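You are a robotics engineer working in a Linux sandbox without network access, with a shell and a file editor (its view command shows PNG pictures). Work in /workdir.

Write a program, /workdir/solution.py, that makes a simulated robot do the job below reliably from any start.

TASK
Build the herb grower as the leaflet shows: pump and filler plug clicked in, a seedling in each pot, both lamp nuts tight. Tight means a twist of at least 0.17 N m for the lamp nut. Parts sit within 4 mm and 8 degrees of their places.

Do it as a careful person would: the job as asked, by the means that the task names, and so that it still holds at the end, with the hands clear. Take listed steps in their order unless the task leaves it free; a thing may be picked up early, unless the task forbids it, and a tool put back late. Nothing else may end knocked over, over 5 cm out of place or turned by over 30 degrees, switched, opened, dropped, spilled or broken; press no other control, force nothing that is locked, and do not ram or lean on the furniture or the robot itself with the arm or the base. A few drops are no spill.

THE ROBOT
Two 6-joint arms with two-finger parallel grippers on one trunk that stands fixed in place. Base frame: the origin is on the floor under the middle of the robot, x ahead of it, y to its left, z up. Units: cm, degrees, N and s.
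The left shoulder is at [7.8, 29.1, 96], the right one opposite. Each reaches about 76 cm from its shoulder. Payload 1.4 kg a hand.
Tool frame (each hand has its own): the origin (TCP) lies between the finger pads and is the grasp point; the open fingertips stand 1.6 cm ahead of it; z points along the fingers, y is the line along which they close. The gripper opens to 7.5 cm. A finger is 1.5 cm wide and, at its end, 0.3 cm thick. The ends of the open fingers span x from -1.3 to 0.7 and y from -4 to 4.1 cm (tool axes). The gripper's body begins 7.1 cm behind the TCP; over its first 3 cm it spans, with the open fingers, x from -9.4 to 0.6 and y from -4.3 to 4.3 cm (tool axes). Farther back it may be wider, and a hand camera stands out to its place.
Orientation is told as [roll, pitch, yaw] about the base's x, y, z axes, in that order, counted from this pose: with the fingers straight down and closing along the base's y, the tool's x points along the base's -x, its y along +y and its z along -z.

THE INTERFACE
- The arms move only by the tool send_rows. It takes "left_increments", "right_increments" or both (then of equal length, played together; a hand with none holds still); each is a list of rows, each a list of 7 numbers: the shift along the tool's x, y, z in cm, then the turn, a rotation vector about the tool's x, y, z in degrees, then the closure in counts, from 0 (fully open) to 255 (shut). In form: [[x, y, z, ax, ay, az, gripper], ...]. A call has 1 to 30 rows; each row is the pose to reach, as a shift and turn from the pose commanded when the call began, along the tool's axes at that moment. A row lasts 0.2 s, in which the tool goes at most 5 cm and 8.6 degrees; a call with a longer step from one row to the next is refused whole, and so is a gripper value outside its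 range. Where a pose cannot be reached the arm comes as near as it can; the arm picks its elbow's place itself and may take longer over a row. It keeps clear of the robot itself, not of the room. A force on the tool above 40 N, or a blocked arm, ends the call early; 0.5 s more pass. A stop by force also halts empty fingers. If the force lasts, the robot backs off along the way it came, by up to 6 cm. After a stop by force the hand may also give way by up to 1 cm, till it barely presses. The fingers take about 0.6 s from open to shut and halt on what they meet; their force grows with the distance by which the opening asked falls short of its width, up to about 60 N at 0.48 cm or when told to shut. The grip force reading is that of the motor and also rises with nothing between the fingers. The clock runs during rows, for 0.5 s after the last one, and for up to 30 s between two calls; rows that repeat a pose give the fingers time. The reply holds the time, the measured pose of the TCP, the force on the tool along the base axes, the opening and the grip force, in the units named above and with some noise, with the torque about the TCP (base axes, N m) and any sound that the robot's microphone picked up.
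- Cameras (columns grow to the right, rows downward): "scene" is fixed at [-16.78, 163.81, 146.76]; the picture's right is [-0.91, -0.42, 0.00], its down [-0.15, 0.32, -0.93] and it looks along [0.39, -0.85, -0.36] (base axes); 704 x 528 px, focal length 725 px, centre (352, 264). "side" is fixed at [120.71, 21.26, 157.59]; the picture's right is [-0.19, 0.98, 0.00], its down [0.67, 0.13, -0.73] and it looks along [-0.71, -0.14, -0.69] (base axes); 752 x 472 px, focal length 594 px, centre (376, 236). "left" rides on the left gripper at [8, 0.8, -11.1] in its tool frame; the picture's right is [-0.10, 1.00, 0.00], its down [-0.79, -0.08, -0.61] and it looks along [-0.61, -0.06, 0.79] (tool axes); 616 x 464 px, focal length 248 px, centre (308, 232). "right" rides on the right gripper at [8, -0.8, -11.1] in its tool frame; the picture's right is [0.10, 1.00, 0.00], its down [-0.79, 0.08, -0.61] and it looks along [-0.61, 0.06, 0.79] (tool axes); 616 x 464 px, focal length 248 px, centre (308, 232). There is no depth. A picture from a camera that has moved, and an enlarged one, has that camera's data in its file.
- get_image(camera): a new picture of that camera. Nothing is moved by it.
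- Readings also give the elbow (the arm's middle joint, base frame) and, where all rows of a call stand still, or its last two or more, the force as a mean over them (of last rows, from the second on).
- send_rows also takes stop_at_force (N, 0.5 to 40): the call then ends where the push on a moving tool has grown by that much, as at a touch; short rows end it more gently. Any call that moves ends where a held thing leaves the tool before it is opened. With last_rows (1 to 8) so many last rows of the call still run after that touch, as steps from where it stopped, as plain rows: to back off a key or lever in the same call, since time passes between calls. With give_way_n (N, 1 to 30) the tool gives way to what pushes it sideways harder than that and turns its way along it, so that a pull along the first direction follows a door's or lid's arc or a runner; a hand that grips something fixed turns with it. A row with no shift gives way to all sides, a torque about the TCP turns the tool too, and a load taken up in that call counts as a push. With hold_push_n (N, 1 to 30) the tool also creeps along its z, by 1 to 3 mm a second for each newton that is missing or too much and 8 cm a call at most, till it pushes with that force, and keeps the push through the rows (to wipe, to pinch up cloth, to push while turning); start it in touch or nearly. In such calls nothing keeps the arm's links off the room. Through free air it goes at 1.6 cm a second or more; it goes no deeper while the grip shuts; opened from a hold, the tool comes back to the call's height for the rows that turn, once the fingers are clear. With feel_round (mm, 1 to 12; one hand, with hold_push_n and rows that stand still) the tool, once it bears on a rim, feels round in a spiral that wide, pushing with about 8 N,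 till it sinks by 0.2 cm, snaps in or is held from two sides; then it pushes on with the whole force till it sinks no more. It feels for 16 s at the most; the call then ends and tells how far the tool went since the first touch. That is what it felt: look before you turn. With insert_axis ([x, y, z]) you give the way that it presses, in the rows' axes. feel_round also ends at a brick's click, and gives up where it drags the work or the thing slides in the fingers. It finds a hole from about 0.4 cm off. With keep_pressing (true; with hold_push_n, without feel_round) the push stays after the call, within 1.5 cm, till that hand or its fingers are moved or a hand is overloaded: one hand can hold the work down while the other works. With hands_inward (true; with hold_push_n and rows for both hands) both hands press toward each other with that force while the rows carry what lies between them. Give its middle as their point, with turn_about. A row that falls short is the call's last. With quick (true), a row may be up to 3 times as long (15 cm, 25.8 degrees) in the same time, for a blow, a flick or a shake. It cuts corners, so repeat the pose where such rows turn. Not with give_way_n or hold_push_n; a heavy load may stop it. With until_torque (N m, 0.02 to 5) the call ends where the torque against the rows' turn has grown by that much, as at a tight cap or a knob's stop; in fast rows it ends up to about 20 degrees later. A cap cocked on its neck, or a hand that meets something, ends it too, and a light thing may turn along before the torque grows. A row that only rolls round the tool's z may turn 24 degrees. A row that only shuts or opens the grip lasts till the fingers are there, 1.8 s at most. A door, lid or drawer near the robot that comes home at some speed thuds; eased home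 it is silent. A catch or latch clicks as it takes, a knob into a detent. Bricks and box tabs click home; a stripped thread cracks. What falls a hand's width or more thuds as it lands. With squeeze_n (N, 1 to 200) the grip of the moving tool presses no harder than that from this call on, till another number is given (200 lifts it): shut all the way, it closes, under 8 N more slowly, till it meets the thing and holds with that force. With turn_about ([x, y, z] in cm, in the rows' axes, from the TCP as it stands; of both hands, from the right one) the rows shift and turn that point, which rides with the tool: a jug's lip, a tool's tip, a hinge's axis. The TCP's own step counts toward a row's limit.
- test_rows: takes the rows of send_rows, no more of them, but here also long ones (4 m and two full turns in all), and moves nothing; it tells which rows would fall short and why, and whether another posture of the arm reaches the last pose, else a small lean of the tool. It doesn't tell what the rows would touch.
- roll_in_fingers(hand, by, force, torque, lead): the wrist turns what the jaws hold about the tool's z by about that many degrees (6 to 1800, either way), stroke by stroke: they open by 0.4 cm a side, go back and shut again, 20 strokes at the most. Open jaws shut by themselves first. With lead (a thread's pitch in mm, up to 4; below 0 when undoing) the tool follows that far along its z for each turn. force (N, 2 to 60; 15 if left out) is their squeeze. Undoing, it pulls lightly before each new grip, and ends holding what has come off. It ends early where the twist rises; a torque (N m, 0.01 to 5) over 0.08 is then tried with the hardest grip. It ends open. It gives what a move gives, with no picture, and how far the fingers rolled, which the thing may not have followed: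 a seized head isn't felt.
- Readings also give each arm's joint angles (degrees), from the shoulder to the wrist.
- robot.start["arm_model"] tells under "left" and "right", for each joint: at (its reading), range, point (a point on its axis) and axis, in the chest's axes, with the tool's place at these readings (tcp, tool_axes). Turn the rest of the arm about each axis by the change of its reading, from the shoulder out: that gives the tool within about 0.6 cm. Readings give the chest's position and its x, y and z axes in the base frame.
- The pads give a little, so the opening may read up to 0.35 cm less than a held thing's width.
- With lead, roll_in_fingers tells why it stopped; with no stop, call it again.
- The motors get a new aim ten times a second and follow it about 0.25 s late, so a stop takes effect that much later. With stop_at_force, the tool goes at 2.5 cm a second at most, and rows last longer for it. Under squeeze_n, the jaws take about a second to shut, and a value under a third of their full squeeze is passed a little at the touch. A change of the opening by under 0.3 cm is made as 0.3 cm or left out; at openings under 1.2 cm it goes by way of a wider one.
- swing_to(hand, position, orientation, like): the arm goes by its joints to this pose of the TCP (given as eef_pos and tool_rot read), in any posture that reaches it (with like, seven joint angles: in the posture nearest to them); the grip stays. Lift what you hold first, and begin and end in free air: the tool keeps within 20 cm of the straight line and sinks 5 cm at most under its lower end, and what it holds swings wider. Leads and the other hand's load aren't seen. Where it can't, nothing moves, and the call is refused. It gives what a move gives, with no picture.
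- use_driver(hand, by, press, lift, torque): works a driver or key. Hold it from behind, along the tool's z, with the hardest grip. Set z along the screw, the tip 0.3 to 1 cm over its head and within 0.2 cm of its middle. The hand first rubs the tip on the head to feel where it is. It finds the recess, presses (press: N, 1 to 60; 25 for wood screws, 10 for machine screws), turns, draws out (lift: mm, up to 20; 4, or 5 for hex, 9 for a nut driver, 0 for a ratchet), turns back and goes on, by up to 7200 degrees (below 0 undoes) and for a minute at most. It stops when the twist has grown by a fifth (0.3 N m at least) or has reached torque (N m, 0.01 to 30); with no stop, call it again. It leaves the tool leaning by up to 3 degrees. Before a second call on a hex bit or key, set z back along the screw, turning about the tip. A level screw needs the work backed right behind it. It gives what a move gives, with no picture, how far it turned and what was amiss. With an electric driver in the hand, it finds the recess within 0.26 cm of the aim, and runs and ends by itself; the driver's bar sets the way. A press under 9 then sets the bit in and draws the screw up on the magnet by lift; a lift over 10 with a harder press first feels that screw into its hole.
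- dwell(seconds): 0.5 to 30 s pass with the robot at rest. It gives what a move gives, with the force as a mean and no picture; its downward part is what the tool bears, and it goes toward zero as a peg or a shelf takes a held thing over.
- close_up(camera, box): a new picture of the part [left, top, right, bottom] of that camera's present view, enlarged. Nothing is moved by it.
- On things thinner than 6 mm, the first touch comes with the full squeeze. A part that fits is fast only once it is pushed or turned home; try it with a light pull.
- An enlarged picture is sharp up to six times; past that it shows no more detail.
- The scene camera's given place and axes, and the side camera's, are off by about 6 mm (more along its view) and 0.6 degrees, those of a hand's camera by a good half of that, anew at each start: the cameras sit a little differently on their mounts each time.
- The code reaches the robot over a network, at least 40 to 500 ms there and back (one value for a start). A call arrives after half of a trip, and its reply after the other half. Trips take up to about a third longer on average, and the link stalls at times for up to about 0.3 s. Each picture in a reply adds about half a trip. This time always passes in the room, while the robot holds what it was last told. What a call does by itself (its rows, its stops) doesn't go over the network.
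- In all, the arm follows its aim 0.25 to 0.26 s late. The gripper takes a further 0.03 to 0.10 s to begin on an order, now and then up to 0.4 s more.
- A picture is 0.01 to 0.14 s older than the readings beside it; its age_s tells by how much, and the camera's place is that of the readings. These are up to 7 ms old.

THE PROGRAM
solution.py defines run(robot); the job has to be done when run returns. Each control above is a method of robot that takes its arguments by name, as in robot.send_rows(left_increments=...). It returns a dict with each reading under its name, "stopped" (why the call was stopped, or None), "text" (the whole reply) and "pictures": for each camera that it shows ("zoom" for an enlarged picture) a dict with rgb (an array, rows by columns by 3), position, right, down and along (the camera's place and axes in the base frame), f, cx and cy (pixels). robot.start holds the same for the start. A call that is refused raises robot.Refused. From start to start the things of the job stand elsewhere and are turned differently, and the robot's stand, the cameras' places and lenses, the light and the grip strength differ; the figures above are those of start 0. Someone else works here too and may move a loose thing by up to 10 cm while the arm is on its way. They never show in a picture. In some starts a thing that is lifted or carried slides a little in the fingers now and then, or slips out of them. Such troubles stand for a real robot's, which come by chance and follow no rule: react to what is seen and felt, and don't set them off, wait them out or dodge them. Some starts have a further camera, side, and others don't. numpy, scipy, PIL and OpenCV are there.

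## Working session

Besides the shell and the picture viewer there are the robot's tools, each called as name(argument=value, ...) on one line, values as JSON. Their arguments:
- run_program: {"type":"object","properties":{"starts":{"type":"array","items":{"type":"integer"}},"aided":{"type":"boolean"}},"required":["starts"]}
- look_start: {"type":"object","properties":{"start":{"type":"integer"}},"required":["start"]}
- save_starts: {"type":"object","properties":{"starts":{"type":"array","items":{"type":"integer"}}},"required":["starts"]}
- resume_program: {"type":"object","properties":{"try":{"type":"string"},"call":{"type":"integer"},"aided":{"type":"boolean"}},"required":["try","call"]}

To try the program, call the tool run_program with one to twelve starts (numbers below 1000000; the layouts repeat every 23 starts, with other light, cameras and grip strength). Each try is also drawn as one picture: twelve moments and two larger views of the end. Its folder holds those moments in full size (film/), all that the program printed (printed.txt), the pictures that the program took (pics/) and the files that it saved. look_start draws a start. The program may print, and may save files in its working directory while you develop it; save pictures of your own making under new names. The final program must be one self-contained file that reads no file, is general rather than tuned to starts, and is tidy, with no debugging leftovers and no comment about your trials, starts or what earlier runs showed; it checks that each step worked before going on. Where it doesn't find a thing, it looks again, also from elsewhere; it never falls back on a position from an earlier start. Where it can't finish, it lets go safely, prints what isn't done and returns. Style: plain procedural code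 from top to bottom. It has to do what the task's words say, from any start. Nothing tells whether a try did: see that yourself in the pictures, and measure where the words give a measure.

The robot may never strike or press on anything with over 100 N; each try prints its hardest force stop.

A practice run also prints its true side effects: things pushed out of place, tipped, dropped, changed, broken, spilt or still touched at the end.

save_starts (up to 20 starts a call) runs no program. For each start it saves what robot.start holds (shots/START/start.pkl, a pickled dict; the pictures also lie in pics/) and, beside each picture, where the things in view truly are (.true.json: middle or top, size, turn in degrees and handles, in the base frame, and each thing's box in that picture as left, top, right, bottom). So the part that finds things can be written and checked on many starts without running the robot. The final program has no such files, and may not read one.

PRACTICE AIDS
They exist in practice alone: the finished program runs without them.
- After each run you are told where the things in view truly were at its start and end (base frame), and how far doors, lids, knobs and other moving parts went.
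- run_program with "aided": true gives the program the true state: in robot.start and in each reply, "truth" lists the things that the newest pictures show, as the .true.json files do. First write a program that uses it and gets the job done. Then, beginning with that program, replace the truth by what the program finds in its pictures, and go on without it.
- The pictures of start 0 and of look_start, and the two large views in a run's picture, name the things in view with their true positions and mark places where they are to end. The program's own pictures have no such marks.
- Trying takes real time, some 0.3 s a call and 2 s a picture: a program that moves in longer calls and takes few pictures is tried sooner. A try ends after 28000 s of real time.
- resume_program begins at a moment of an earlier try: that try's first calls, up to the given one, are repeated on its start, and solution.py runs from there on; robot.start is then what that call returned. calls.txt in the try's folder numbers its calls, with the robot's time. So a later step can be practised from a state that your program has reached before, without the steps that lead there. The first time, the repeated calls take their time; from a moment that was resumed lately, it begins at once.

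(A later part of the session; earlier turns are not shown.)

```bash
cd /workdir && cat src/arms.py src/see.py src/job.py
```

```text
# ---------------------------------------------------------------- where an arm truly is

JOB = {}
ARMS = {}

# An arm's faults: joint zeros, sag per N m, backlash, the slack of joint 5, the trim and the camera's seat.
# The trim is a shift and turn of the whole arm, made by the joints, that takes out most of what the zeros do to the tool.
ZEROS, SAG, LASH, SLACK, TRIM, SEAT = (slice(a, b) for a, b in ((0, 6), (6, 12), (12, 18), (18, 19), (19, 25), (25, 31)))
USUAL_FAULTS = np.r_[[0] * 6, 0, 0.044, 0.04, 0.34, 0.33, 0.3, -0.1, [-0.045] * 5, 0.15, 0.08, 0, -0.18, 0, -0.72, [0] * 7]
FAULT_DOUBT = np.r_[1, 0.7, 0.7, [3.5] * 3, [0.008] * 3, [0.08] * 3, [0.03] * 6, 0.05, [0.12] * 3, [0.15] * 3, [0.3] * 6]
TRIM_PER_ZERO = np.array([[0, 0, 0.46, 0.41, 0, 0], [0, 0, 0, 0, -0.142, 0.079], [0, 0, 0.18, -0.081, 0, 0],
                          [0, 0, 0, 0, 0, 0], [0, -0.88, -0.33, 0, 0, 0], [-1, 0, 0, 0, -0.246, 0]])
MOST_TRIM = 8.6


class Trouble(Exception):
    """A step that didn't go as it should."""


def begin(robot):
    JOB.clear()
    JOB.update(robot=robot, scene=[dict(kind="trunk", shape=TRUNK, T=pose())], lenses={}, lost={}, clicked=False)
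    for camera, picture in robot.start["pictures"].items():
        JOB["lenses"][camera] = dict(lens_of(picture), T=camera_read(picture), gain=np.ones(3, np.float32))
    for hand in HANDS:
        read = pose_read(hand, robot.start)
        ARMS[hand] = dict(command=read, aim=read, lead=np.zeros(6), way=np.zeros(6), counts=0, load=None, faults=USUAL_FAULTS.copy(),
                          mount=inv(read) @ camera_read(robot.start["pictures"][hand]))
    note(robot.start)
    begin_step()


def begin_step():
    """Start the count of failed attempts and of each hand's tries anew, and ask the usual room for the fingers."""
    JOB.update(attempt=0, tries=dict.fromkeys(HANDS, 0), grace=0.4)


def lens_of(picture):
    return dict(f=picture["f"], centre=np.array([picture["cx"], picture["cy"]]) - 0.5, size=np.array(picture["rgb"].shape[1::-1]))


def camera_read(picture):
    axes = np.array([picture["right"], picture["down"], picture["along"]]).T
    return pose(picture["position"], Rotation.from_matrix(axes).as_matrix())


def joint_errors(hand, q, way):
    """How far the joints are from their readings, and how that changes with each of the arm's faults."""
    T, places, axes = chain(hand, q)
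    centres = np.array([places[1], (places[1] + places[2]) / 2, (places[2] + places[3]) / 2,
                        places[4] + 5 * axes[4], places[4], apply(T, [-4.2, 0, -9])])
    borne = np.triu(np.tile([0, 1.5, 1.0, 0.45, 0.4, 0.7], (6, 1))) * 0.0981
    levers = borne @ centres - borne.sum(1)[:, None] * places
    torques = axes[:, 1] * levers[:, 0] - axes[:, 0] * levers[:, 1]
    trimming = np.linalg.inv(np.c_[np.radians(np.cross(axes, ARM_BASE[hand] - places)), axes].T)
    trim = trimming @ ARMS[hand]["faults"][TRIM]
    worst = np.abs(trim).argmax()
    effects = np.c_[np.eye(6), np.diag(torques), np.diag(way), np.eye(6)[4] * np.tanh(torques / 0.1),
                    trimming * MOST_TRIM / max(MOST_TRIM, abs(trim[worst])), np.zeros((6, 6))]
    errors = effects @ ARMS[hand]["faults"]
    if abs(trim[worst]) > MOST_TRIM:
        effects[:, TRIM] -= np.outer(trim / trim[worst], effects[worst, TRIM])
    return errors, effects


def readings_for(hand, true, way=np.zeros(6)):
    q = true
    for _ in range(4):
        q = np.maximum(true - joint_errors(hand, q, way)[0], JOINT_LOW - 1)
    return q


def seat_of(hand):
    seat = ARMS[hand]["faults"][SEAT]
    return pose(seat[:3], turn(seat[3:]))


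def note(reply):
    """Take a reply's readings, and work out where the arms and their loads truly are."""
    JOB["reply"] = reply
    JOB["clicked"] |= any(line.startswith("heard") and ("snap" in line or "click" in line) for line in reply["text"].split("\n"))
    for hand, arm in ARMS.items():
        q = joints_read(hand, reply)
        true = q + joint_errors(hand, q, arm["way"])[0]
        arm.update(q=q, true=true, read=pose_read(hand, reply), width=reply[hand + "_grip_width"],
                   force=np.array(reply.get(hand + "_mean force", reply[hand + "_ft_force"])),
                   moment=np.array(reply[hand + "_moment"]))
        arm["mend"] = chain(hand, true)[0] @ inv(chain(hand, q)[0])
        arm["T"] = arm["mend"] @ arm["read"]
        if arm["load"]:
            arm["load"]["T"] = arm["T"] @ arm["grasp"]


def ask(control, **arguments):
    reply = getattr(JOB["robot"], control)(**arguments)
    note(reply)
    return reply


def reach(hand, T, margin=3.0):
    """True joint angles for a true tool pose, or None where they or their readings would be out of range."""
    q = joints_for(hand, T)
    least = leeway(q).min()
    if margin < least < margin + MOST_TRIM:
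        least = leeway(q - joint_errors(hand, q, np.zeros(6))[0]).min()
    return q if least > margin else None


def robot_bodies(hand):
    return arm_bodies(hand, ARMS[hand]["true"], ARMS[hand]["width"])


# ---------------------------------------------------------------- moving an arm

def counts_for(width):
    return int(np.clip(round((7.5 - width) * 34.3), 0, 255))


def commands_for(hand, path):
    """The poses to command for a path of true joint angles."""
    arm = ARMS[hand]
    commands = []
    for before, q in zip([arm["true"]] + path, path):
        arm["way"] = np.clip(arm["way"] + (q - before) / 0.4, -1, 1)
        commands.append(chain(hand, readings_for(hand, q, arm["way"]))[0])
    arm["aim"] = chain(hand, path[-1])[0]
    return commands


def in_steps(start, poses, length=4.8, degrees=8.4):
    """The poses, with more between them wherever a step would be longer than allowed."""
    steps = []
    for A, B in zip([start] + poses, poses):
        count = max(1, math.ceil(max(np.divide(gap(A, B), (length, degrees)))))
        steps += [between(A, B, (i + 1) / count) for i in range(count)]
    return steps


def send(commands, **options):
    """Play commanded poses for one hand or both."""
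    most = 25 if options.get("quick") else 8.4
    commands = {hand: in_steps(ARMS[hand]["command"], poses, 4.8, most) for hand, poses in commands.items()}
    count = max(map(len, commands.values()))
    for first in range(0, count, 30):
        rows = {}
        for hand, poses in commands.items():
            arm = ARMS[hand]
            batch = [poses[min(i, len(poses) - 1)] for i in range(first, min(first + 30, count))]
            steps = [inv(arm["command"]) @ T for T in batch]
            rows[hand + "_increments"] = [[*D[:3, 3].tolist(), *turn_of(D).tolist(), arm["counts"]] for D in steps]
            arm["command"] = batch[-1]
        stopped = ask("send_rows", **rows, **options)["stopped"]
        if stopped:
            for hand in commands:
                anchor(hand)
            raise Trouble(stopped)


def anchor(hand):
    """Command an arm to stand where it is, so that its commanded pose is known again."""
    arm, reply = ARMS[hand], JOB["reply"]
    arm.update(command=arm["read"], aim=arm["T"], lead=np.zeros(6))
    with contextlib.suppress(JOB["robot"].Refused):
        ask("swing_to", hand=hand, position=reply[hand + "_eef_pos"], orientation=reply[hand + "_tool_rot"],
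            like=reply[hand + "_joint angles"])


def follow(hand, path, **options):
    send({hand: commands_for(hand, path)}, **options)


def by_joints(hand, a, b, length=3.5, degrees=7.0):
    """A path that turns all joints evenly from one set of angles to another."""
    poses = [chain(hand, a + (b - a) * s)[0] for s in np.linspace(0, 1, 5)]
    count = max(1, math.ceil(4 * np.max([np.divide(gap(A, B), (length, degrees)) for A, B in zip(poses, poses[1:])])))
    return [a + (b - a) * (i + 1) / count for i in range(count)]


# ---------------------------------------------------------------- taking pictures

def project(view, points):
    """Pixel places and depths of points in a view."""
    C = view["eye"]["T"]
    local = (points - C[:3, 3]) @ C[:3, :3]
    depth = np.maximum(local[..., 2], 0.3)
    return view["f"] * local[..., :2] / depth[..., None] + view["centre"], local[..., 2]


def rays_of(view, pixels):
    flat = (pixels - view["centre"]) / view["f"]
    return unit(np.c_[flat, np.ones(len(flat))]) @ view["eye"]["T"][:3, :3].T


def in_picture(view, pixels, depth, border=3):
    return (depth > 2) & np.all((pixels > border) & (pixels < view["size"] - 1 - border), axis=-1)


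def sample(image, pixels):
    pixels = pixels.astype(np.float32)
    return cv2.remap(image, pixels[..., 0], pixels[..., 1], cv2.INTER_LINEAR, borderMode=cv2.BORDER_REPLICATE)


def ramp(values, nought, full):
    return np.clip((values - nought) / (full - nought), 0, 1)


def colours_of(rgb):
    """How well pixels, times their camera's gain, suit each of the named colours, from 0 to 1, along a last axis."""
    r, g, b = np.moveaxis(np.log(rgb + np.float32(12)), -1, 0)
    light = (r + g + b) / 3
    leaf = ramp(g - r, 0.05, 0.2) * ramp(g - b, 0.08, 0.25)
    blue = ramp(b - r, 0.3, 0.6) * ramp(b - g, 0.12, 0.3)
    plain = (1 - leaf) * (1 - blue)
    dark, ruddy = np.maximum(plain * ramp(light, 4.45, 4.0), ramp(light, 3.6, 3.2)), ramp(r - g, 0.12, 0.26)
    return np.stack([dark * (1 - 0.3 * ruddy),
                     dark * (0.7 + 0.3 * ruddy),
                     leaf * ramp(b - r, -0.5, -0.25),
                     blue,
                     plain * ramp(light, 4.2, 4.7) * ramp(b - r, -0.26, -0.13),
                     plain * ramp(light, 3.8, 4.2) * ramp(b - r, -0.36, -0.16),
                     plain * ramp(light, 3.9, 4.3) * ramp(b - r, -0.13, -0.28),
                     np.ones_like(light)], axis=-1)


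def covered_by(view, bodies):
    """The part of a picture that these bodies cover, with a rim round it."""
    u, v = np.meshgrid(np.arange(3.5, view["size"][0], 8), np.arange(3.5, view["size"][1], 8))
    who = cast(view["eye"]["T"][:3, 3], rays_of(view, np.c_[u.ravel(), v.ravel()]), bodies)[1].reshape(u.shape)
    return cv2.resize(cv2.dilate((who >= 0).astype(np.uint8), np.ones((3, 3))), tuple(view["size"].tolist())) > 0


def camera_now(camera):
    """A camera as it stands, without a picture."""
    lens = JOB["lenses"][camera]
    if camera in HANDS:
        return dict(lens, eye=dict(T=ARMS[camera]["T"] @ ARMS[camera]["mount"] @ seat_of(camera), doubt=(0.08, 0.1)))
    return dict(lens, eye=dict(T=lens["T"], doubt=(0.2, 0.06)))


def take(camera, points=None):
    """A view from a camera: the whole picture, or the part round some points, enlarged."""
    view = dict(camera_now(camera), camera=camera)
    if points is None:
        picture = JOB["robot"].get_image(camera=camera)["pictures"][camera]
    else:
        pixels = np.clip(project(view, points)[0], 0, view["size"])
        half = np.clip((np.ptp(pixels, axis=0) / view["size"]).max(), 1 / 6, 1) * view["size"] / 2
        middle = np.clip((pixels.min(0) + pixels.max(0)) / 2, half, view["size"] - half)
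        box = np.round(np.r_[middle - half, middle + half]).astype(int).tolist()
        picture = JOB["robot"].close_up(camera=camera, box=box)["pictures"]["zoom"]
    view.update(lens_of(picture), rgb=picture["rgb"], arms=robot_bodies("left") + robot_bodies("right"))
    if camera in HANDS:
        arm = ARMS[camera]
        view.update(q=arm["q"], way=arm["way"], read=camera_read(picture))
        view["eye"]["T"] = arm["mend"] @ view["read"] @ seat_of(camera)
    view.update(hidden=covered_by(view, view["arms"]), smooth=cv2.GaussianBlur(view["rgb"], (0, 0), 0.6))
    return view


# ---------------------------------------------------------------- getting to know the table

def find_ground(views):
    points = calibrate(views)
    note(JOB["reply"])
    table = find_table(views, points)
    JOB["scene"] = of_kind("trunk") + [table, find_board(points, table)]
    learn_gains(views, JOB["wood"], WOOD_RGB, 35)
    JOB["scene"] += find_fittings(views)


def look_at(spot, toward=UP):
    """A view of a spot from about a direction, in a list that is empty if there is none to be had."""
    hand = nearer_hand(spot)
    park(other_of(hand))
    return [take(hand)] if aim(hand, spot, 23, toward) else []


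def sweep(count):
    """Views of spots that zigzag along the mat."""
    spots = [(x, 8 * (-1) ** i - 3, JOB["mat"] + 5) for i, x in enumerate(np.linspace(-46, 46, count))]
    return [view for spot in apply(of_kind("mat")[0]["T"], spots) for view in look_at(spot)]


def get_to_know():
    """Learn the arms' faults and find everything, by a look round and then closer looks all over the mat."""
    views = survey()
    find_ground(views)
    JOB["scene"].append(dict(of_kind("mat")[0], kind="unknown", shape=shape(solid(block(60, 25, JOB["mat"], JOB["mat"] + 7)))))
    views += sweep(14)
    find_ground(views)
    find_parts(views)
    if missing(COUNTS):
        views += sweep(11)
        find_parts(views)
    if missing(["tank"]):
        raise Trouble("the tank can't be found")
    of_kind("tank")[0].update(seat=pose(), fast=True)
    for hand in HANDS:
        face_tank(hand)
        park(hand)
    say('found', *['\n   %s m%.2f w%.2f %d %s' % (b["kind"], b["match"], b["weakest"], b["square"], truly(b, JOB["robot"].start.get("truth"))) for b in of_kind(*COUNTS)])  # DEV


def circle(place):
    """Views from several sides of the table under a place, and of the place itself if it is high above it."""
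    spots = [np.r_[place[:2], JOB["mat"] + 5]] * 4 + [place] * 2 * int(place[2] > JOB["mat"] + 12)
    return [view for i, spot in enumerate(spots) for view in look_at(spot, 1.8 * UP + turn([0, 0, 90 * i + 35 * JOB["attempt"]])[0])]


def look_for(kind):
    """Look for a missing part: round the place where it was lost, which the arms keep clear of, then all over the mat."""
    wanted, views = len(missing([kind])), []
    lost = JOB["lost"].get(kind, *of_kind("tank"))
    ghost = dict(kind="unknown", shape=lost["shape"], T=lost["T"])
    for wider in (False, True):
        if len(missing([kind])) == wanted:
            JOB["scene"].append(ghost)
            try:
                views += sweep(9 + JOB["attempt"] % 4) if wider else circle(middle_of(lost))
            finally:
                forget(ghost)
            find_parts(views)
        if len(missing([kind])) == wanted:
            find_fallen(views, kind, middle_of(lost))
    say('looked', len(views), 'missing', missing(COUNTS), JOB["scene"][-1]["kind"], truly(JOB["scene"][-1]))  # DEV
    if all("seat" in body for body in of_kind(kind)):
        raise Trouble("the %s can't be found" % kind)


def find_grower(tank):
    """Find the grower after it has been moved, by fitting it from many poses round its last one."""
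    for hand in HANDS:
        park(hand)
    last, results, views = tank["T"], [], look(JOB["lenses"], corners_of(tank), 13)
    for x, y, yaw in itertools.product(range(-8, 9, 4), range(-8, 9, 4), (-20, 0, 20)):
        tank["T"] = last @ pose([x, y, 0], turn(yaw * UP))
        refit(views, [whole_grower(20)], (3, 1.8, 1, 0.5, 0.25), True)
        results.append((sum(body["seen"] * body["weakest"] for body in grower()), tank["T"]))
    say('grower', *['%d %s' % (r[0], r[1][:2, 3]) for r in sorted(results, key=lambda r: -r[0])[:12]])  # DEV
    tank["T"] = max(results, key=lambda result: result[0])[1]
    refit(views, [whole_grower()])
    if has_moved():
        tank["T"] = last
        whole_grower()
        raise Trouble("the tank can't be found")
    for hand in HANDS:
        face_tank(hand)


def watch_grower():
    """See that the grower stands where it did, and that no part has come off it."""
    tank = of_kind("tank")[0]
    views = look(HANDS, np.vstack([corners_of(body) for body in grower()]), 3)
    track_grower(views)
    refit(views, [whole_grower()], (0.3, 0.15))
    say('WATCH', *['%s %d %.2f %.2f |' % (b["kind"], b["seen"], b["match"], b["weakest"]) for b in grower()])  # DEV
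    if has_moved():
        find_grower(tank)
        return
    for body in [body for body in grower() if is_gone(body) and "fast" not in body]:
        check_seat(body, tank, body["seat"])


# ---------------------------------------------------------------- the job

# The leaflet's steps: the part, the part that takes it, its places along that part, its height on it and how it is put.
STEPS = (("pump", "tank", (0,), 0.77, snap_in), ("deck", "tank", (0,), 5.3, insert), ("plug", "deck", (0,), 2.47, snap_in),
         ("pot", "deck", POT_HOLES, -2.15, drop_in), ("seedling", "pot", (0,), 0.33, drop_in),
         ("post", "tank", SOCKETS, 2.4, insert), ("bar", "tank", (0,), 17.35, hang_bar), ("nut", "post", (0,), 16.23, start_nut))


def part_on(kind, host, seat):
    """The part that has been put on a seat, or an empty one."""
    return next((body for body in of_kind(kind) if "seat" in body and gap(body["T"], host["T"] @ seat)[0] < 2), {})


def is_done(body):
    """Whether a part is on its seat and, if it is a nut, tight."""
    return "seat" in body and (body["kind"] != "nut" or "fast" in body)


def steps_left():
    """What is still to be done on the parts that are in place, in order. Of like seats, the farthest from their parts come first."""
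    steps = []
    for kind, host_kind, places, height, put in STEPS:
        source = np.mean([middle_of(body) for body in of_kind(kind, "tank")], axis=0)
        seats = [(host, pose([x, 0, height])) for host in of_kind(host_kind) if "seat" in host for x in places]
        seats.sort(key=lambda pair: -math.dist((pair[0]["T"] @ pair[1])[:3, 3], source))
        steps += [(kind, host, seat, put) for host, seat in seats if not is_done(part_on(kind, host, seat))]
    return steps


def recover():
    """Take stock after a trouble and draw the hands back."""
    for hand, arm in ARMS.items():
        if arm["load"]:
            ask("dwell", seconds=1)
            if not grips(hand, arm["load"]["kind"]):
                lose(arm["load"])
                let_go(hand, 0, False)
        if room_at(hand, arm["true"], arm["width"], world_for(hand), carried_by(hand)) < 2.5:
            lift(hand, 4)


def empty_hands(kept_kind=None):
    for hand, arm in ARMS.items():
        if arm["load"] and arm["load"]["kind"] != kept_kind:
            set_down_anywhere(hand)


def seat_part(kind, host, seat, put):
    """Fetch a part, put it on its seat and check it there. One that is still held is set down and taken anew every other time."""
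    empty_hands(kind if JOB["attempt"] % 2 else None)
    hand = next((hand for hand in HANDS if ARMS[hand]["load"]), None)
    if not hand:
        if missing([kind]):
            look_for(kind)
            for body in of_kind(kind) if kind not in ("pump", "plug", "nut") else ():
                if "seat" not in body and gap(body["T"], host["T"] @ seat)[0] < 0.6 and body["T"][2, 2] > 0.98:
                    return check_seat(body, host, seat)
        if kind == "post":
            clear_site(host)
        hand = bring(kind, host["T"] @ (leaning(host, seat) if kind == "bar" else seat))
    keep('holding ' + kind)  # DEV
    JOB["tries"][hand] += 1
    return check_seat(ARMS[hand]["load"], host, put(hand, host, seat))


def build():
    """Go through the steps, trying again after whatever goes wrong."""
    for _ in range(60):
        try:
            keep('STEP')  # DEV
            if JOB["attempt"]:
                recover()
            watch_grower()
            if not steps_left():
                return
            kind, host, seat, put = steps_left()[0]
            body = part_on(kind, host, seat) or seat_part(kind, host, seat, put)
            if kind == "nut":
                screw_down(body, host, seat)
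            begin_step()
        except (Trouble, JOB["robot"].Refused) as trouble:
            say('TROUBLE', trouble)  # DEV
            print("Trouble:", trouble)
            JOB["attempt"] += 1
            if JOB["attempt"] == 8:
                raise
    raise Trouble("parts keep coming off")


def run(robot):
    resumed(robot)  # DEV
    begin(robot)
    try:
        get_to_know()
        build()
    except (Trouble, robot.Refused) as trouble:
        undone = [kind for kind, *_ in STEPS if sum(map(is_done, of_kind(kind))) < COUNTS[kind]]
        print("Not done: %s, because %s." % (", ".join(undone), trouble))
    for action, *arguments in ((recover,), (empty_hands,), (park, "left"), (park, "right")):
        with contextlib.suppress(Trouble, robot.Refused):
            action(*arguments)
    say('END', len(steps_left())); final_truth()  # DEV
```

```bash
cd /workdir && cat src/skills.py
```

```text
# ---------------------------------------------------------------- fine moves

# The joints' stiffness in N m a radian, and the angles by which their friction can hold them off their aim.
STIFFNESS = np.array([80.0, 80.0, 80.0, 10.0, 10.0, 10.0])
STICKING = np.array([0.3, 0.3, 0.5, 0.7, 0.7, 0.6])


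def led(hand, T):
    """The pose to aim at: as far beyond the one wanted as the joints' friction has been found to need."""
    lead = ARMS[hand]["lead"]
    return pose(T[:3, 3] + lead[:3], turn(lead[3:]) @ T[:3, :3])


def miss_of(hand, T):
    return np.r_[T[:3, 3] - ARMS[hand]["T"][:3, 3], turn_of(T @ inv(ARMS[hand]["T"]))]


def glide(hand, T, step=1.0):
    follow(hand, path_through(hand, in_steps(ARMS[hand]["aim"], [led(hand, T)], step, 6)))
    return miss_of(hand, T)


def home_in(hand, T, within, tries=4):
    for _ in range(tries):
        miss = glide(hand, T)
        say('   home', miss, ARMS[hand]["force"])  # DEV
        if np.all(np.abs(miss) < within * np.array([1, 1, 1.5, 8, 8, 8])):
            return
        ARMS[hand]["lead"] += 0.7 * np.clip(miss, -0.5, 0.5)


def lift(hand, rise):
    """Raise a hand, as far as it can go of the way asked."""
    ARMS[hand]["lead"] = np.zeros(6)
    for share in (1, 0.7, 0.4):
        above = over(hand, ARMS[hand]["T"], share * rise)
        if above is not None:
            glide(hand, above)
            return


def set_fingers(hand, width, squeeze=200):
    arm = ARMS[hand]
    arm["counts"] = counts_for(width)
    for _ in range(4):
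        before = arm["width"]
        with contextlib.suppress(Trouble):
            send({hand: [arm["command"]]}, squeeze_n=squeeze)
        say('   fingers', arm["width"], JOB["reply"][hand + "_grip_force"], arm["force"])  # DEV
        if min(abs(arm["width"] - before), abs(arm["width"] - width)) < 0.12:
            return


def shut_on(hand, kind):
    """Shut the fingers on a part.

    They move by jerks of over 0.3 cm, so on a seedling they make just one, from where it ends in a light hold."""
    arm, width = ARMS[hand], WIDTHS[kind]
    if kind != "seedling":
        set_fingers(hand, width - 1, SQUEEZES[kind])
        return
    for count in range(8):
        set_fingers(hand, width + 0.29)
        if arm["width"] > width + 0.17:
            set_fingers(hand, width - 0.06, SQUEEZES[kind])
            if JOB["reply"][hand + "_grip_force"] > 2:
                return
            width -= 0.025
        else:
            set_fingers(hand, width + 0.7 + 0.1 * count)


def grips(hand, kind):
    return -0.6 < ARMS[hand]["width"] - WIDTHS[kind] < 0.35 and JOB["reply"][hand + "_grip_force"] > 0.6


def bearing(hand, q, point, force):
    """How far the joints have to be asked beyond where they are, to push with a force at a point."""
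    _, places, axes = chain(hand, q)
    return np.degrees(np.cross(axes, point - places) @ force / 100 / STIFFNESS)


def press(hand, T, point, force):
    """Bear straight down on a point from a tool pose, then ease off."""
    q, = path_through(hand, [T])
    beyond = bearing(hand, q, point, -force * UP)
    follow(hand, [q + share * beyond for share in (0.3, 0.53, 0.77, 1, 1, 1, 0.5, 0.5 / force)])
    say(' pressed', force, miss_of(hand, T), ARMS[hand]["force"], JOB["clicked"])  # DEV


# ---------------------------------------------------------------- close looks

def look(cameras, points, margin):
    """Enlarged views of some points and what is round them, from those of the cameras that have any in their picture."""
    return [take(camera, np.vstack([points + margin * nudge for nudge in ALL_NUDGES[:, :3]])) for camera in cameras
            for view in [camera_now(camera)] if in_picture(view, *project(view, points), 10).any()]


def corners_of(body):
    return apply(body["T"], body["shape"]["skin"])


def grower():
    """The tank and all that has been built onto it. Each has its seat, which is its pose in the tank's frame."""
    return [body for body in JOB["scene"] if "seat" in body]


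def whole_grower(doubt=1.0):
    """The grower as a group to be fitted, with each part put back on its seat."""
    T = of_kind("tank")[0]["T"]
    for body in grower():
        body["T"] = T @ body["seat"]
    return grower(), (0.15 * doubt, 0.15 * doubt, 0.03, 0.02, 0.02, 0.6 * doubt), T


def refit(views, groups, reaches=(0.5, 0.25, 0.12), steady=False):
    """Fit bodies anew, but let none that is round spin about its axis."""
    round_ones = [(body, body["T"]) for group in groups for body in group[0] if SYMMETRY.get(body["kind"], 180) < 90]
    lines = fit(views, groups, JOB["scene"], reaches, steady)
    for body, before in round_ones:
        body["T"] = body["T"] @ pose(R=turn(-turn_of(inv(before) @ body["T"]) * UP))
    if not steady: shot(views, lines); say('  refit', *['%s n%d m%.2f w%.2f %s |' % (g[0][0]['kind'], g[0][0]['seen'], g[0][0]['match'], g[0][0]['weakest'], truly(g[0][0])) for g in groups])  # DEV


def track_grower(views):
    """Fit the grower where it stood, or farther off if it fits much better there, as it does after a push."""
    tank = of_kind("tank")[0]

    def tried(T, reaches):
        tank["T"] = T
        refit(views, [whole_grower()], reaches, True)
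        return sum(body["seen"] * body["match"] for body in grower()), tank["T"]
    stood = tank["T"]
    score, pushed = tried(stood, (1.0, 0.5, 0.25, 0.15))
    if score > 20 + 1.15 * tried(stood, (0.3, 0.15))[0]:
        say('  pushed', pushed[:3, 3] - stood[:3, 3])  # DEV
        tried(pushed, (0.15,))


def sight(hand, body):
    """Look closely at a loose part and correct its pose. It is given up as lost if it isn't there."""
    doubt = (0.4, 0.4, 0.03, 1, 1, 4) if body["square"] else (0.4, 0.4, 0.1, 5, 5, 5)
    refit(look([hand], corners_of(body), 1.5), [alone(body, *doubt)], (0.9, 0.5, 0.25, 0.12))
    if body["weakest"] < 0.45 * 0.85 ** JOB["attempt"]:
        lose(body)
        raise Trouble("the %s isn't where it was" % body["kind"])


def is_gone(body):
    """Whether the last views should have shown a body and didn't."""
    return body["seen"] > 40 and body["weakest"] < 0.3 * 0.85 ** JOB["attempt"]


def has_moved():
    """Whether the last views missed the plainest part of the grower: the deck once that is on, else the tank."""
    return is_gone(next(body for body in of_kind("deck") + of_kind("tank") if "seat" in body))


def lose(body):
    forget(body)
    body.pop("seat", None)
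    JOB["lost"][body["kind"]] = body


def follow_slip(hand, views):
    """Try whether a load that was just fitted fits better as slid or swung between the fingers, and leave it so if it does."""
    arm, body = ARMS[hand], ARMS[hand]["load"]
    pad, last = arm["T"] @ pose(PAD * UP), arm["T"] @ arm["grasp"]

    def score():
        return body["match"] * body["seen"] / (body["seen"] + 15)
    step = min(20, 90 / np.linalg.norm(corners_of(body) - pad[:3, 3], axis=1).max())
    best, T, slipped = max(score() + 0.05, 0.4), body["T"], False
    say('  slip? held %.2f' % score())  # DEV
    for slide, swing in itertools.product((0, 0.9), sorted(step * np.arange(-4, 5), key=abs)):
        if best < (0.7 if slipped else 0.85) and abs(swing) < 45:
            body["T"] = shifted(about(pad[:3, 3], swing * pad[:3, 1]) @ last, -slide * UP)
            refit(views, [([body], LOOSE_HOLD, pad)], (1.0, 0.6, 0.3, 0.12), True)
            if score() > best:
                best, T, slipped = score(), body["T"], True
    if slipped: say('  SLIPPED %.2f' % best, gap(T, arm["T"] @ arm["taken"]))  # DEV
    body["T"] = T
    return slipped


def measure(hand, points, host=None):
    """Find how a load sits in the hand, and where the part of the grower stands that is to take it."""
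    arm, body = ARMS[hand], ARMS[hand]["load"]
    if not grips(hand, body["kind"]):
        raise Trouble("the %s has left the fingers" % body["kind"])
    views = look(HANDS if host else [hand], points, 12 if body["kind"] == "deck" else 4)
    groups = [([body], FIRM_HOLD, arm["T"] @ pose(PAD * UP))]
    if host:
        track_grower(views)
        groups.append(alone(host, 0.1, 0.1, 0.02, 0.01, 0.01, 0.3))
    body["T"] = arm["T"] @ arm["taken"]
    refit(views, groups, (0.4, 0.25, 0.12))
    if follow_slip(hand, views):
        refit(views, groups, (0.35, 0.2, 0.12))
        arm["taken"] = inv(arm["T"]) @ body["T"]
    arm["grasp"] = inv(arm["T"]) @ body["T"]
    if host and (has_moved() if host["kind"] == "tank" else is_gone(host) and host["match"] < 0.6):
        raise Trouble("the %s isn't where it was" % host["kind"])


# ---------------------------------------------------------------- taking and putting

# How far a load may be from where it is believed to be in the fingers, along and about the tool's axes.
FIRM_HOLD, LOOSE_HOLD = (0.12, 0.06, 0.12, 1, 2, 1), (0.6, 0.06, 0.6, 1.5, 12, 1.5)


def pick(hand, body, T):
    arm, kind = ARMS[hand], body["kind"]
    hold = inv(body["T"]) @ T
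    park(other_of(hand))
    hover(hand, T, 5, opening_for(kind, False))
    sight(hand, body)
    if max(np.divide(gap(T, body["T"] @ hold), (0.4, 4))) > 1 and \
            crowding(hand, body["T"] @ hold, 5, opening_for(kind, False), world_for(hand)) == np.inf:
        raise Trouble("the %s lies otherwise than it seemed to" % kind)
    T = body["T"] @ hold
    home_in(hand, pose(0.6 * T[:3, 3] + 0.4 * arm["T"][:3, 3], T[:3, :3]), 0.2)
    home_in(hand, T, 0.1, 3)
    shut_on(hand, kind)
    if not grips(hand, kind):
        set_fingers(hand, opening_for(kind, False))
        lose(body)
        raise Trouble("the fingers missed the %s" % kind)
    off = pose(-PAD * UP) @ inv(arm["T"]) @ T @ pose(PAD * UP)
    grasp = pose(PAD * UP + off[:3, 3] * [1, 0, 1], turn(turn_of(off) * [0, 1, 0])) @ pose(-PAD * UP) @ inv(hold)
    arm.update(load=body, grasp=grasp, taken=grasp)
    lift(hand, 5)


def carry(hand, station, seated):
    """Bring a load over a place, turned as suits the arm best. Gives that turn."""
    arm, kind = ARMS[hand], ARMS[hand]["load"]["kind"]
    world, rise = world_with(hand, arm["load"], station), rise_of(kind, seated)
    tools = station @ spins_of(kind) @ inv(arm["grasp"])
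    costs = [cost + (cost < np.inf and crowding(hand, shifted(T, 0.4 * UP), rise - 0.4, opening_for(kind, seated) - 0.3, world))
             for T, cost in zip(tools, awkwardness(hand, tools))]
    if min(costs) == np.inf:
        raise Trouble("the %s can't be put there as it is held" % kind)
    hover(hand, tools[np.argmin(costs)], rise)
    return spins_of(kind)[np.argmin(costs)]


def offer(hand, station, host=None):
    """Bring a load over a place, told in the frame of its host if it has one, and look at it there.

    Gives the place, turned as the load is."""
    arm = ARMS[hand]
    for _ in range(3):
        place = host["T"] @ station if host else station
        spin, before = carry(hand, place, bool(host)), arm["grasp"]
        measure(hand, np.vstack([corners_of(arm["load"]), place[:3, 3] + 3 * UP]), host)
        if max(np.divide(gap(inv(before), inv(arm["grasp"])), (0.4, 5))) < 1:
            break
    return station @ spin


def let_go(hand, rise, seated):
    arm = ARMS[hand]
    kind, arm["load"] = arm["load"]["kind"], None
    set_fingers(hand, opening_for(kind, seated))
    lift(hand, rise)


def set_down(hand, rest):
    arm, body = ARMS[hand], ARMS[hand]["load"]
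    rest = offer(hand, rest)
    T = rest @ inv(arm["grasp"])
    home_in(hand, shifted(T, 0.8 * UP), 0.15)
    glide(hand, shifted(T, -0.1 * UP), 0.4)
    let_go(hand, 5, False)
    body.update(T=rest, square=True)
    sight(hand, body)


def set_down_anywhere(hand):
    """Put a load down at the nearest free place that the hand can get to."""
    arm, body = ARMS[hand], ARMS[hand]["load"]
    kind = body["kind"]

    def cost(rest):
        return awkwardness(hand, rest @ spins_of(kind) @ inv(arm["grasp"])).min() + math.dist(rest[:3, 3], arm["T"][:3, 3]) / 8
    for rest in sorted(free_rests(body, 80), key=cost)[:20]:
        with contextlib.suppress(Trouble):
            if arm["load"] and grips(hand, kind):
                set_down(hand, rest)
    if arm["load"]:
        raise Trouble("the %s can't be put down" % kind)


def put_aside(body, away_from):
    for rest in free_rests(body, 60):
        plan = clearances(rest[None, :3, 3], away_from + grower(), 10)[0] > 9 and rest[2, 2] > 0.9 and plan_moves(body, rest, [])
        if plan and plan[3] < 25:
            pick(plan[0], body, plan[1])
            set_down(plan[0], rest)
            return


def clear_site(tank):
    """Move aside each nut that would be hard to get at once the lamp stands."""
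    lamp = [dict(kind="lamp", shape=SHAPES[kind], T=tank["T"] @ pose([x, 0, height]))
            for kind, _, places, height, _ in STEPS if kind in ("post", "bar") for x in places]
    for nut in of_kind("nut"):
        now = plan_moves(nut, nut["T"], [])
        JOB["scene"] += lamp
        then = plan_moves(nut, nut["T"], [])
        del JOB["scene"][-len(lamp):]
        say('site', middle_of(nut), now and now[3], then and then[3])  # DEV
        if now and (not then or then[3] > max(now[3] + 8, 30)):
            put_aside(nut, [dict(tank, T=shifted(tank["T"], 10 * unit(tank["T"][:3, 3] * [1, 1, 0])))])


def plan_draw(bar, seat):
    """How best to hook the shut fingers behind the bar and draw it nearer: the hand, its two poses and the bar's last one."""
    turns = np.array([pose(R=tool_turn(*angles)) for angles in itertools.product(range(-120, 121, 15), range(0, 51, 10), range(-50, 51, 10))])
    others = world_of([body for body in JOB["scene"] if body["kind"] not in ("table", "mat", "bar", "nut")], [])
    T, plans = bar["T"], []
    far = np.sign(T[:2, 1] @ T[:2, 3])
    for x in (-14.5, 0, 14.5):
        for pull in range(2, 11):
            drawn = T @ (about(np.array([-0.6 * x, 0, 0]), -np.degrees(far * pull / (1.6 * x)) * UP) if x else pose([0, -far * pull, 0]))
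            if room_of([dict(bar, T=drawn)], others) < 0.2:
                break
            plan = plan_moves(bar, seat, [], drawn)
            tools = np.array([pose(apply(T, [x, far * y, 0.55])) @ turns @ pose(-1.55 * UP) for y in (3.3, 2.7 - pull)])
            for hand in HANDS:
                cost = awkwardness(hand, tools).sum(0) + 20 * (turns[:, :3, 2] @ T[:3, 1]) ** 2
                plans += [((plan[3] if plan else 70) + cost[i] / 2 - 2 * pull, hand, tools[:, i], drawn) for i in np.argsort(cost)[:6]]
    for cost, hand, tools, drawn in sorted(plans, key=lambda plan: plan[0]):
        world = world_with(hand, bar, shifted(T, -2 * UP))
        if cost < np.inf and sum(crowding(hand, tool, 4, 0, world) for tool in tools) < np.inf:
            print('   draw', round(cost, 1), hand, tools[:, :3, 3].ravel(), tools[0, :3, 2], turn_of(drawn @ inv(T)), joints_for(hand, tools[0]).round())  # DEV
            return hand, *tools, drawn
    raise Trouble("the bar can't be drawn nearer")


def draw_bar(bar, seat):
    hand, behind, near, drawn = plan_draw(bar, seat)
    swept = [dict(bar, T=between(bar["T"], drawn, share)) for share in (0.3, 0.7, 1)]
    for nut in of_kind("nut"):
        if clearances(middle_of(nut)[None], swept, 5)[0] < 4:
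            put_aside(nut, swept)
    park(other_of(hand))
    hover(hand, behind, 4, 0.2)
    before = bar["T"]
    sight(hand, bar)
    if max(np.divide(gap(before, bar["T"]), (0.5, 2))) > 1:
        return
    home_in(hand, shifted(behind, 1.4 * UP), 0.2, 1)
    home_in(hand, behind, 0.2, 2)
    glide(hand, shifted(near, np.clip(glide(hand, near, 0.7)[:3], -1.2, 1.2) * [1, 1, 0.5]))
    say('pulled', miss_of(hand, near), ARMS[hand]["force"])  # DEV
    glide(hand, between(near, behind, 0.2))
    lift(hand, 4)
    bar["T"] = drawn
    refit([take(hand)], [alone(bar, 1.5, 1.5, 0.03, 0.1, 0.1, 6)], (2.5, 1.5, 0.8, 0.4, 0.2))


def bring(kind, seat):
    """Get a loose part into a hand so that it can be put on a seat, by way of other places if need be. Gives the hand."""
    for _ in range(9):
        loose = sorted((body for body in of_kind(kind) if "seat" not in body), key=lambda body: math.dist(middle_of(body), seat[:3, 3]))
        plans = [(*plan, body) for body in loose for plan in [plan_moves(body, seat, [])] if plan]
        for count, body in enumerate(loose * 2):
            if all(plan[3] > (100 if kind == "bar" else 48 if count else 32) for plan in plans):
                plans += [(*plan, body) for plan in [plan_moves(body, seat, free_rests(body))] if plan]
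        if plans:
            hand, T, rest, cost, body = min(plans, key=lambda plan: plan[3])
            say('take', kind, hand, cost, middle_of(body), 'tilt %d' % angle(body["T"][:3, 2], UP), 'tool', T[:3, 2], 'rest', rest is not None and rest[:3, 3])  # DEV
            pick(hand, body, T)
            if rest is None:
                return hand
            set_down(hand, rest)
        elif kind == "bar" and loose[0]["square"]:
            draw_bar(loose[0], seat)
        elif JOB["grace"] < 0.75:
            JOB["grace"] += 0.1
        elif loose:
            lose(loose[0])
            break
    raise Trouble("no way was found to get the %s to its seat" % kind)
```

```bash
cd /workdir && cat src/seat.py
```

```text
# ---------------------------------------------------------------- putting parts on their seats

def dip(hand, poses):
    """Rise to the first of some poses and come down through the rest, each joint from the same side every time."""
    path = path_through(hand, [led(hand, T) for T in poses])
    wound = path[0] + np.where(path[0] > path[-1] - 0.02, STICKING, -STICKING)
    follow(hand, [wound] * 3 + path)
    return miss_of(hand, poses[-1])


def find_mouth(hand, key, host, mouth, turned):
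    """Tap a point of the load round the mouth of its seat, a point of the host, and yield each time it drops in.

    `turned` gives the load's rotation for each height of that point over the mouth. Where a part drops in by little,
    the height of the rim is first felt beside the mouth. Then, or if the first taps fail, the other camera comes to look crosswise."""
    arm, body = ARMS[hand], ARMS[hand]["load"]
    shallow = body["kind"] in ("pump", "plug", "nut")

    def poses(heights, aside):
        return [pose(apply(host["T"], mouth) + aside + h * UP, turned(h)) @ pose(-key) @ inv(arm["grasp"]) for h in heights]

    def tap(aside):
        """Touch down beside the mouth's middle and bear on it. Gives the height reached."""
        dip(hand, poses([1.2, 0.8, 0.5, 0.3, 0.15, 0], aside))
        astray = apply(body["T"], key) - apply(host["T"], mouth) - aside
        path = path_through(hand, [led(hand, T) for T in poses([-0.15, -0.3] if shallow else [-0.2, -0.4, -0.65], aside)])
        follow(hand, path + [path[-1] + bearing(hand, path[-1], apply(body["T"], key), -force * UP) for force in (1, 2)])
        say(' peck', aside[:2], 'touch', astray + aside, 'landed', apply(body["T"], key) - apply(host["T"], mouth), arm["force"])  # DEV
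        arm["lead"][:2] -= 0.7 * astray[:2]
        return apply(body["T"], key)[2] - apply(host["T"], mouth)[2]
    glide(hand, *poses([1.6], 0))
    across = unit(arm["T"][:3, 1] * [1, 1, 0])
    along = np.cross(UP, across)
    for count in range(20):
        if count == (0 if shallow else 4):
            side = np.sign(across @ (ARM_BASE[other_of(hand)] - arm["T"][:3, 3]))
            any(aim(other_of(hand), apply(host["T"], mouth), distance, side * across + 0.6 * UP) for distance in (27, 40, 55))
            say('crosswise', camera_now(other_of(hand))["eye"]["T"][:3, 3] - apply(host["T"], mouth), across)  # DEV
        if count % 4 == 0:
            for _ in range(3):
                before = arm["grasp"]
                arm["lead"] += np.clip(dip(hand, poses([1.6, 1.2, 0.9, 0.7, 0.55, 0.4], 0)), -1, 1) * [1, 1, 0, 1, 1, 1]
                measure(hand, np.vstack([apply(host["T"], mouth), apply(body["T"], key) if key.any() else arm["T"][:3, 3]]), host)
                if max(np.divide(gap(before @ pose(key), arm["grasp"] @ pose(key)), (0.3, 2.5))) < 1:
                    break
            dropped = max(tap(0.5 * across), -0.22) - 0.18 if shallow else -0.55
        spiral = 0.13 * math.cos(2.4 * count) * along + 0.07 * math.sin(2.4 * count) * across
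        if tap(math.sqrt(count) * (count % 4 > 0) * spiral) < dropped:
            park(other_of(hand))
            yield
    raise Trouble("the %s doesn't go into its seat" % body["kind"])


def lowered(hand, seat):
    """The tool's pose with its load let straight down to the height of a seat."""
    return shifted(ARMS[hand]["T"], (seat[2, 3] - ARMS[hand]["load"]["T"][2, 3]) * UP)


def entries(hand, host, seat):
    """Yield the tool's pose with its load right down, each time the load's foot has been got into its seat."""
    mouth = seat[:3, 3] + DEPTHS[ARMS[hand]["load"]["kind"]] * UP
    for _ in find_mouth(hand, np.zeros(3), host, mouth, lambda h: (host["T"] @ seat)[:3, :3]):
        yield lowered(hand, host["T"] @ seat)


def insert(hand, host, seat):
    """Put a load into a close seat and push it down."""
    body, seat = ARMS[hand]["load"], offer(hand, seat, host)
    for T in entries(hand, host, seat):
        ARMS[hand]["lead"] /= 2
        glide(hand, T, 0.4)
        press(hand, T, body["T"][:3, 3], 7)
        if miss_of(hand, T)[2] > -0.3:
            break
    let_go(hand, rise_of(body["kind"], True), True)
    return seat


def clicks(hand, T, point):
    """Press ever harder on a point from a tool pose, and tell whether a click has been heard."""
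    for force in (12, 22, 32):
        with contextlib.suppress(Trouble):
            press(hand, T, point, force)
        if JOB["clicked"]:
            return True
    return False


def snap_in(hand, host, seat):
    """Put the pump or the plug into its seat and press till it clicks: as it is held, or else with the fingertips on its top."""
    arm, body = ARMS[hand], ARMS[hand]["load"]
    kind, seat, JOB["clicked"] = body["kind"], offer(hand, seat, host), False
    for T in itertools.islice(entries(hand, host, seat), 2):
        if clicks(hand, T, body["T"][:3, 3]):
            break
    let_go(hand, rise_of(kind, True), True)
    if not JOB["clicked"]:
        set_fingers(hand, 1.3)
        top, tips = apply(host["T"] @ seat, TOPS[kind] * UP), apply(arm["T"], TIP + PAD * UP)
        T = shifted(arm["T"], top - [*tips[:2, :2].mean(0), tips[:, 2].min()])
        home_in(hand, shifted(T, 0.9 * UP), 0.12)
        glide(hand, T, 0.3)
        clicks(hand, T, top)
        lift(hand, 4)
    if not JOB["clicked"]:
        body["square"] = False
        raise Trouble("the %s doesn't click in" % kind)
    body["fast"] = True
    return seat


def drop_in(hand, host, seat):
    """Lower a tapering load most of the way into its seat, and let it settle there."""
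    arm, kind = ARMS[hand], ARMS[hand]["load"]["kind"]
    above = offer(hand, shifted(seat, FALLS[kind] * UP), host)
    deeper = GRIPS[kind][0][1] - apply(inv(arm["grasp"]), TIP + PAD * UP)[:, 2].min()
    T = shifted(host["T"] @ above @ inv(arm["grasp"]), np.clip(deeper, -0.4, 1.0) * UP)
    home_in(hand, shifted(T, (DEPTHS[kind] - FALLS[kind] + 0.4) * UP), 0.15)
    miss = glide(hand, T, 0.5)
    say('down', miss, ARMS[hand]["force"])  # DEV
    if miss[2] < -1.2:
        raise Trouble("the %s has met the rim of its seat" % kind)
    if miss[2] < -0.5:
        glide(hand, shifted(T, 0.5 * miss[:3]))
    set_fingers(hand, opening_for(kind, True))
    if arm["width"] < opening_for(kind, True) - 0.3:
        shut_on(hand, kind)
        lift(hand, 0.8)
    let_go(hand, 4, True)
    return shifted(above, -FALLS[kind] * UP)


def leaning(tank, seat):
    """The pose in which the bar is let go: a little above its seat and leant toward the robot, which eases the reach."""
    return seat @ pose(0.4 * UP, turn([8 * np.sign(tank["T"][:2, 1] @ tank["T"][:2, 3]), 0, 0]))


def hang_bar(hand, tank, seat):
    """Thread the bar onto the stud next to the hand, with its other end raised, and then onto the other stud."""
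    arm, tip = ARMS[hand], 17.15 * UP
    held = offer(hand, leaning(tank, seat), tank)
    keys = sorted(np.outer(SOCKETS, [1, 0, 0]), key=lambda key: np.linalg.norm(apply(arm["grasp"], key)))
    posts = [min(of_kind("post"), key=lambda post: math.dist(middle_of(post), apply(tank["T"] @ held, key))) for key in keys]

    def pitched(rise):
        return (tank["T"] @ held)[:3, :3] @ turn([0, -np.degrees(rise / (2 * keys[1][0])), 0])
    next(find_mouth(hand, keys[0], posts[0], tip, lambda h: pitched(2.2)))
    keep('first stud')  # DEV
    for _ in find_mouth(hand, keys[1], posts[1], tip, lambda h: pitched(h + 1.2)):
        measure(hand, corners_of(arm["load"]), posts[1])
        say('threaded', apply(arm["load"]["T"], keys)[:, 2] - apply(posts[1]["T"], tip)[2])  # DEV
        if apply(arm["load"]["T"], keys)[:, 2].max() < apply(posts[1]["T"], tip)[2] - 0.7:
            break
    say('down', glide(hand, lowered(hand, tank["T"] @ held), 0.4), arm["force"])  # DEV
    glide(hand, lowered(hand, tank["T"] @ held), 0.4)
    let_go(hand, 4, True)
    return seat @ pose(R=turn([0, 0, 180 * (held[0, 0] < 0)]))


def check_seat(body, host, seat):
    """See that a part sits on its seat, or has clicked into it, and count it in with the grower. Else it counts as loose or lost."""
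    body.pop("seat", None)
    body["T"] = host["T"] @ seat
    middle, views = middle_of(body), []
    for toward in (None, [-0.5, 0.4, 1], [-0.5, -0.4, 1]):
        hand = nearer_hand(middle)
        if toward is None:
            views += look(HANDS, corners_of(body), 2.5)
        else:
            park(other_of(hand))
            views += look([hand], corners_of(body), 2.5) if aim(hand, middle + 2 * UP, 25, toward) else []
        track_grower(views)
        body["T"] = host["T"] @ seat
        refit(views, [alone(body, 0.2, 0.2, 0.15, 3, 3, 2), whole_grower()])
        off = inv(host["T"] @ seat) @ body["T"]
        shift = apply(off, body["shape"]["middle"]) - body["shape"]["middle"]
        say('seat', body["kind"], shift, turn_of(off))  # DEV
        upright = angle(off[:3, 2], UP) < 2.5 + 14 / body["shape"]["radius"]
        if "fast" in body or (body["match"] > 0.45 and np.hypot(*shift[:2]) < 0.45 and shift[2] < 0.22 and upright):
            body["T"] = host["T"] @ seat @ pose(shift * [0.7, 0.7, 0] * ("fast" not in body), turn(turn_of(off) * UP))
            body["seat"] = inv(of_kind("tank")[0]["T"]) @ body["T"]
            return body
    lose(body)
    if views:
        admit(identify(views, [dict(body, T=host["T"] @ seat)], ALL_NUDGES), views, 0.55)
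    say('unseated', missing([body["kind"]]), truly(JOB["scene"][-1]))  # DEV
    raise Trouble("the %s doesn't sit on its seat" % body["kind"])


# ---------------------------------------------------------------- screwing the nuts on

PITCH, THREAD = 0.1, 0.6  # a nut's way in a turn, and from the start of the thread down to the bar
SNUG, TIGHT = 0.17, 0.4  # twists as they are read, with the joints' friction in them


def arc_of(hand, centre, grasp):
    """The widest turn, clockwise from a first heading to a last, that a hand can make about a nut on its stud."""
    headings = np.arange(0, 360, 5)
    tools = np.array([pose(centre, turn(heading * UP)) for heading in headings]) @ inv(grasp)
    world = world_for(hand, *of_kind("nut", "post"))
    free = [np.all(leeway(q) > [8, 8, 14, 12, 12, 12]) and room_at(hand, q, 3.8, world) > 0.3 for q in joints_for(hand, tools)]
    runs = [list(run) for fits, run in itertools.groupby(range(2 * len(free)), lambda i: free[i % len(free)]) if fits]
    widest = max(runs + [[0]], key=len)
    return 5 * widest[-1], 5 * widest[0]


def swing(hand, centre, grasp, first, last, push=0.0, step=17.0):
    """A path that turns a hand about a nut's axis while it bears down on it."""
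    headings = np.linspace(first, last, math.ceil(abs(last - first) / step) + 1)
    return [q + bearing(hand, q, centre, -push * UP)
            for q in path_through(hand, [pose(centre, turn(heading * UP)) @ inv(grasp) for heading in headings])]


def stroke(hand, width, path, squeeze=200):
    """Open or shut the fingers, then follow a path briskly."""
    ARMS[hand]["counts"] = counts_for(width)
    send({hand: [ARMS[hand]["command"]] + commands_for(hand, path)}, quick=True, squeeze_n=squeeze)


def start_nut(hand, post, seat):
    """Set a nut on its stud, from a heading at which the two cameras see it crosswise, and give it the first turn."""
    arm, nut = ARMS[hand], ARMS[hand]["load"]
    offer(hand, seat, post)
    mouth = seat[:3, 3] + DEPTHS["nut"] * UP
    first, last = arc_of(hand, apply(post["T"], mouth + 1.2 * UP), arm["grasp"])
    if first - last < 50:
        raise Trouble("the nut can't be turned as it is held")
    watched = unit((middle_of(post) - chain(other_of(hand), parked(other_of(hand)))[0][:3, 3]) * [1, 1, 0])
    first = max(range(first, last + 49, -5), key=lambda heading: min(abs(turn(heading * UP) @ arm["grasp"][1, :3] @ watched), 0.7))
    go(hand, *path_through(hand, [pose(apply(post["T"], mouth + 1.6 * UP), turn(first * UP)) @ inv(arm["grasp"])]))
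    next(find_mouth(hand, np.zeros(3), post, mouth, lambda h: turn(first * UP)))
    centre = nut["T"][:3, 3].copy()
    press(hand, arm["T"], centre, 6)
    follow(hand, swing(hand, centre, arm["grasp"], first, last, 3, 8))
    say('started', first - last, nut["T"][:3, 3] - centre, arm["force"], arm["moment"])  # DEV
    follow(hand, swing(hand, centre, arm["grasp"], last, last))
    let_go(hand, 2, True)
    return shifted(seat, THREAD * UP)


def tighten(hand, centre, grasp, first):
    """Turn a nut on by small steps with the hardest grip. Tells whether it got tight, and the heading reached."""
    shut_on(hand, "nut")
    twists = [0]
    for heading in np.arange(first, first - 50, -2.5):
        follow(hand, swing(hand, centre, grasp, heading, heading, 1))
        twists.append(ARMS[hand]["moment"][2])
        say('  twist', first - heading, ARMS[hand]["moment"], ARMS[hand]["force"], miss_of(hand, pose(centre, turn(heading * UP)) @ inv(grasp)))  # DEV
        if min(twists[-2:]) > TIGHT or np.mean(twists[-7:]) > 0.85 * TIGHT:
            return True, heading
        if max(twists[-2:]) < SNUG and heading < first - 20:
            break
    return False, heading


def screw_down(nut, post, seat):
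    """Run a started nut down with a grip so light that it slips when the nut is snug, then tighten it."""
    centre = middle_of(nut) - 0.5 * UP
    options = [(hand, inv(hold)) for hand in HANDS for hold, cost in zip(*grasps_of("nut"))
               if not cost and 0.4 < hold[0, 2] < 0.8 and hold[2, 2] < 0]
    hand, grasp = max(options, key=lambda option: np.subtract(*arc_of(option[0], centre, option[1])))
    arm, (first, last) = ARMS[hand], arc_of(hand, centre, grasp)
    say('arc', hand, first, last, inv(grasp)[:3, 2])  # DEV
    heading, turned = (first + last) / 2, 0
    park(other_of(hand))
    hover(hand, pose(centre, turn(heading * UP)) @ inv(grasp), 2.5, 3.8)
    for count in itertools.count():
        if count % 5 == 0:
            views = look(HANDS, corners_of(nut), 4)
            track_grower(views)
            refit(views, [alone(nut, 0.15, 0.15, 0.1, 0.5, 0.5, 0.5)])
            centre[:2] = middle_of(nut)[:2]
            say('nut height', (inv(post["T"] @ seat) @ nut["T"])[:3, 3], 'centre', centre)  # DEV
            glide(hand, pose(centre, turn(heading * UP)) @ inv(grasp))
        stroke(hand, 3.8, swing(hand, centre, grasp, heading, first))
        stroke(hand, WIDTHS["nut"] - 1, swing(hand, centre, grasp, first, last, 3 if count < 3 else 1), 9)
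        heading, turned = last, turned + first - last
        say('turned', turned, miss_of(hand, pose(centre, turn(last * UP)) @ inv(grasp)), arm["force"], arm["moment"], arm["width"])  # DEV
        if not grips(hand, "nut") or turned > 1.6 * 360 * THREAD / PITCH:
            set_fingers(hand, 3.8)
            del nut["seat"]
            nut["square"] = False
            raise Trouble("the nut doesn't run down its stud")
        sunk = min(PITCH * (first - last) / 360, centre[2] - (post["T"] @ seat)[2, 3] - 0.1)
        centre[2] -= sunk
        nut.update(T=shifted(nut["T"], -sunk * UP), seat=shifted(nut["seat"], -sunk * UP))
        if arm["moment"][2] > SNUG or turned > 360 * THREAD / PITCH:
            start = min(first, (first + last) / 2 + 15)
            stroke(hand, 3.8, swing(hand, centre, grasp, heading, start))
            tight, heading = tighten(hand, centre, grasp, start)
            if tight:
                break
        if count % 5 == 4:
            set_fingers(hand, 3.8)
    set_fingers(hand, 3.8)
    lift(hand, 2.5)
    if (inv(post["T"] @ seat) @ nut["T"])[2, 3] > 0.35:
        raise Trouble("the nut has jammed above the bar")
    nut["fast"] = True
```

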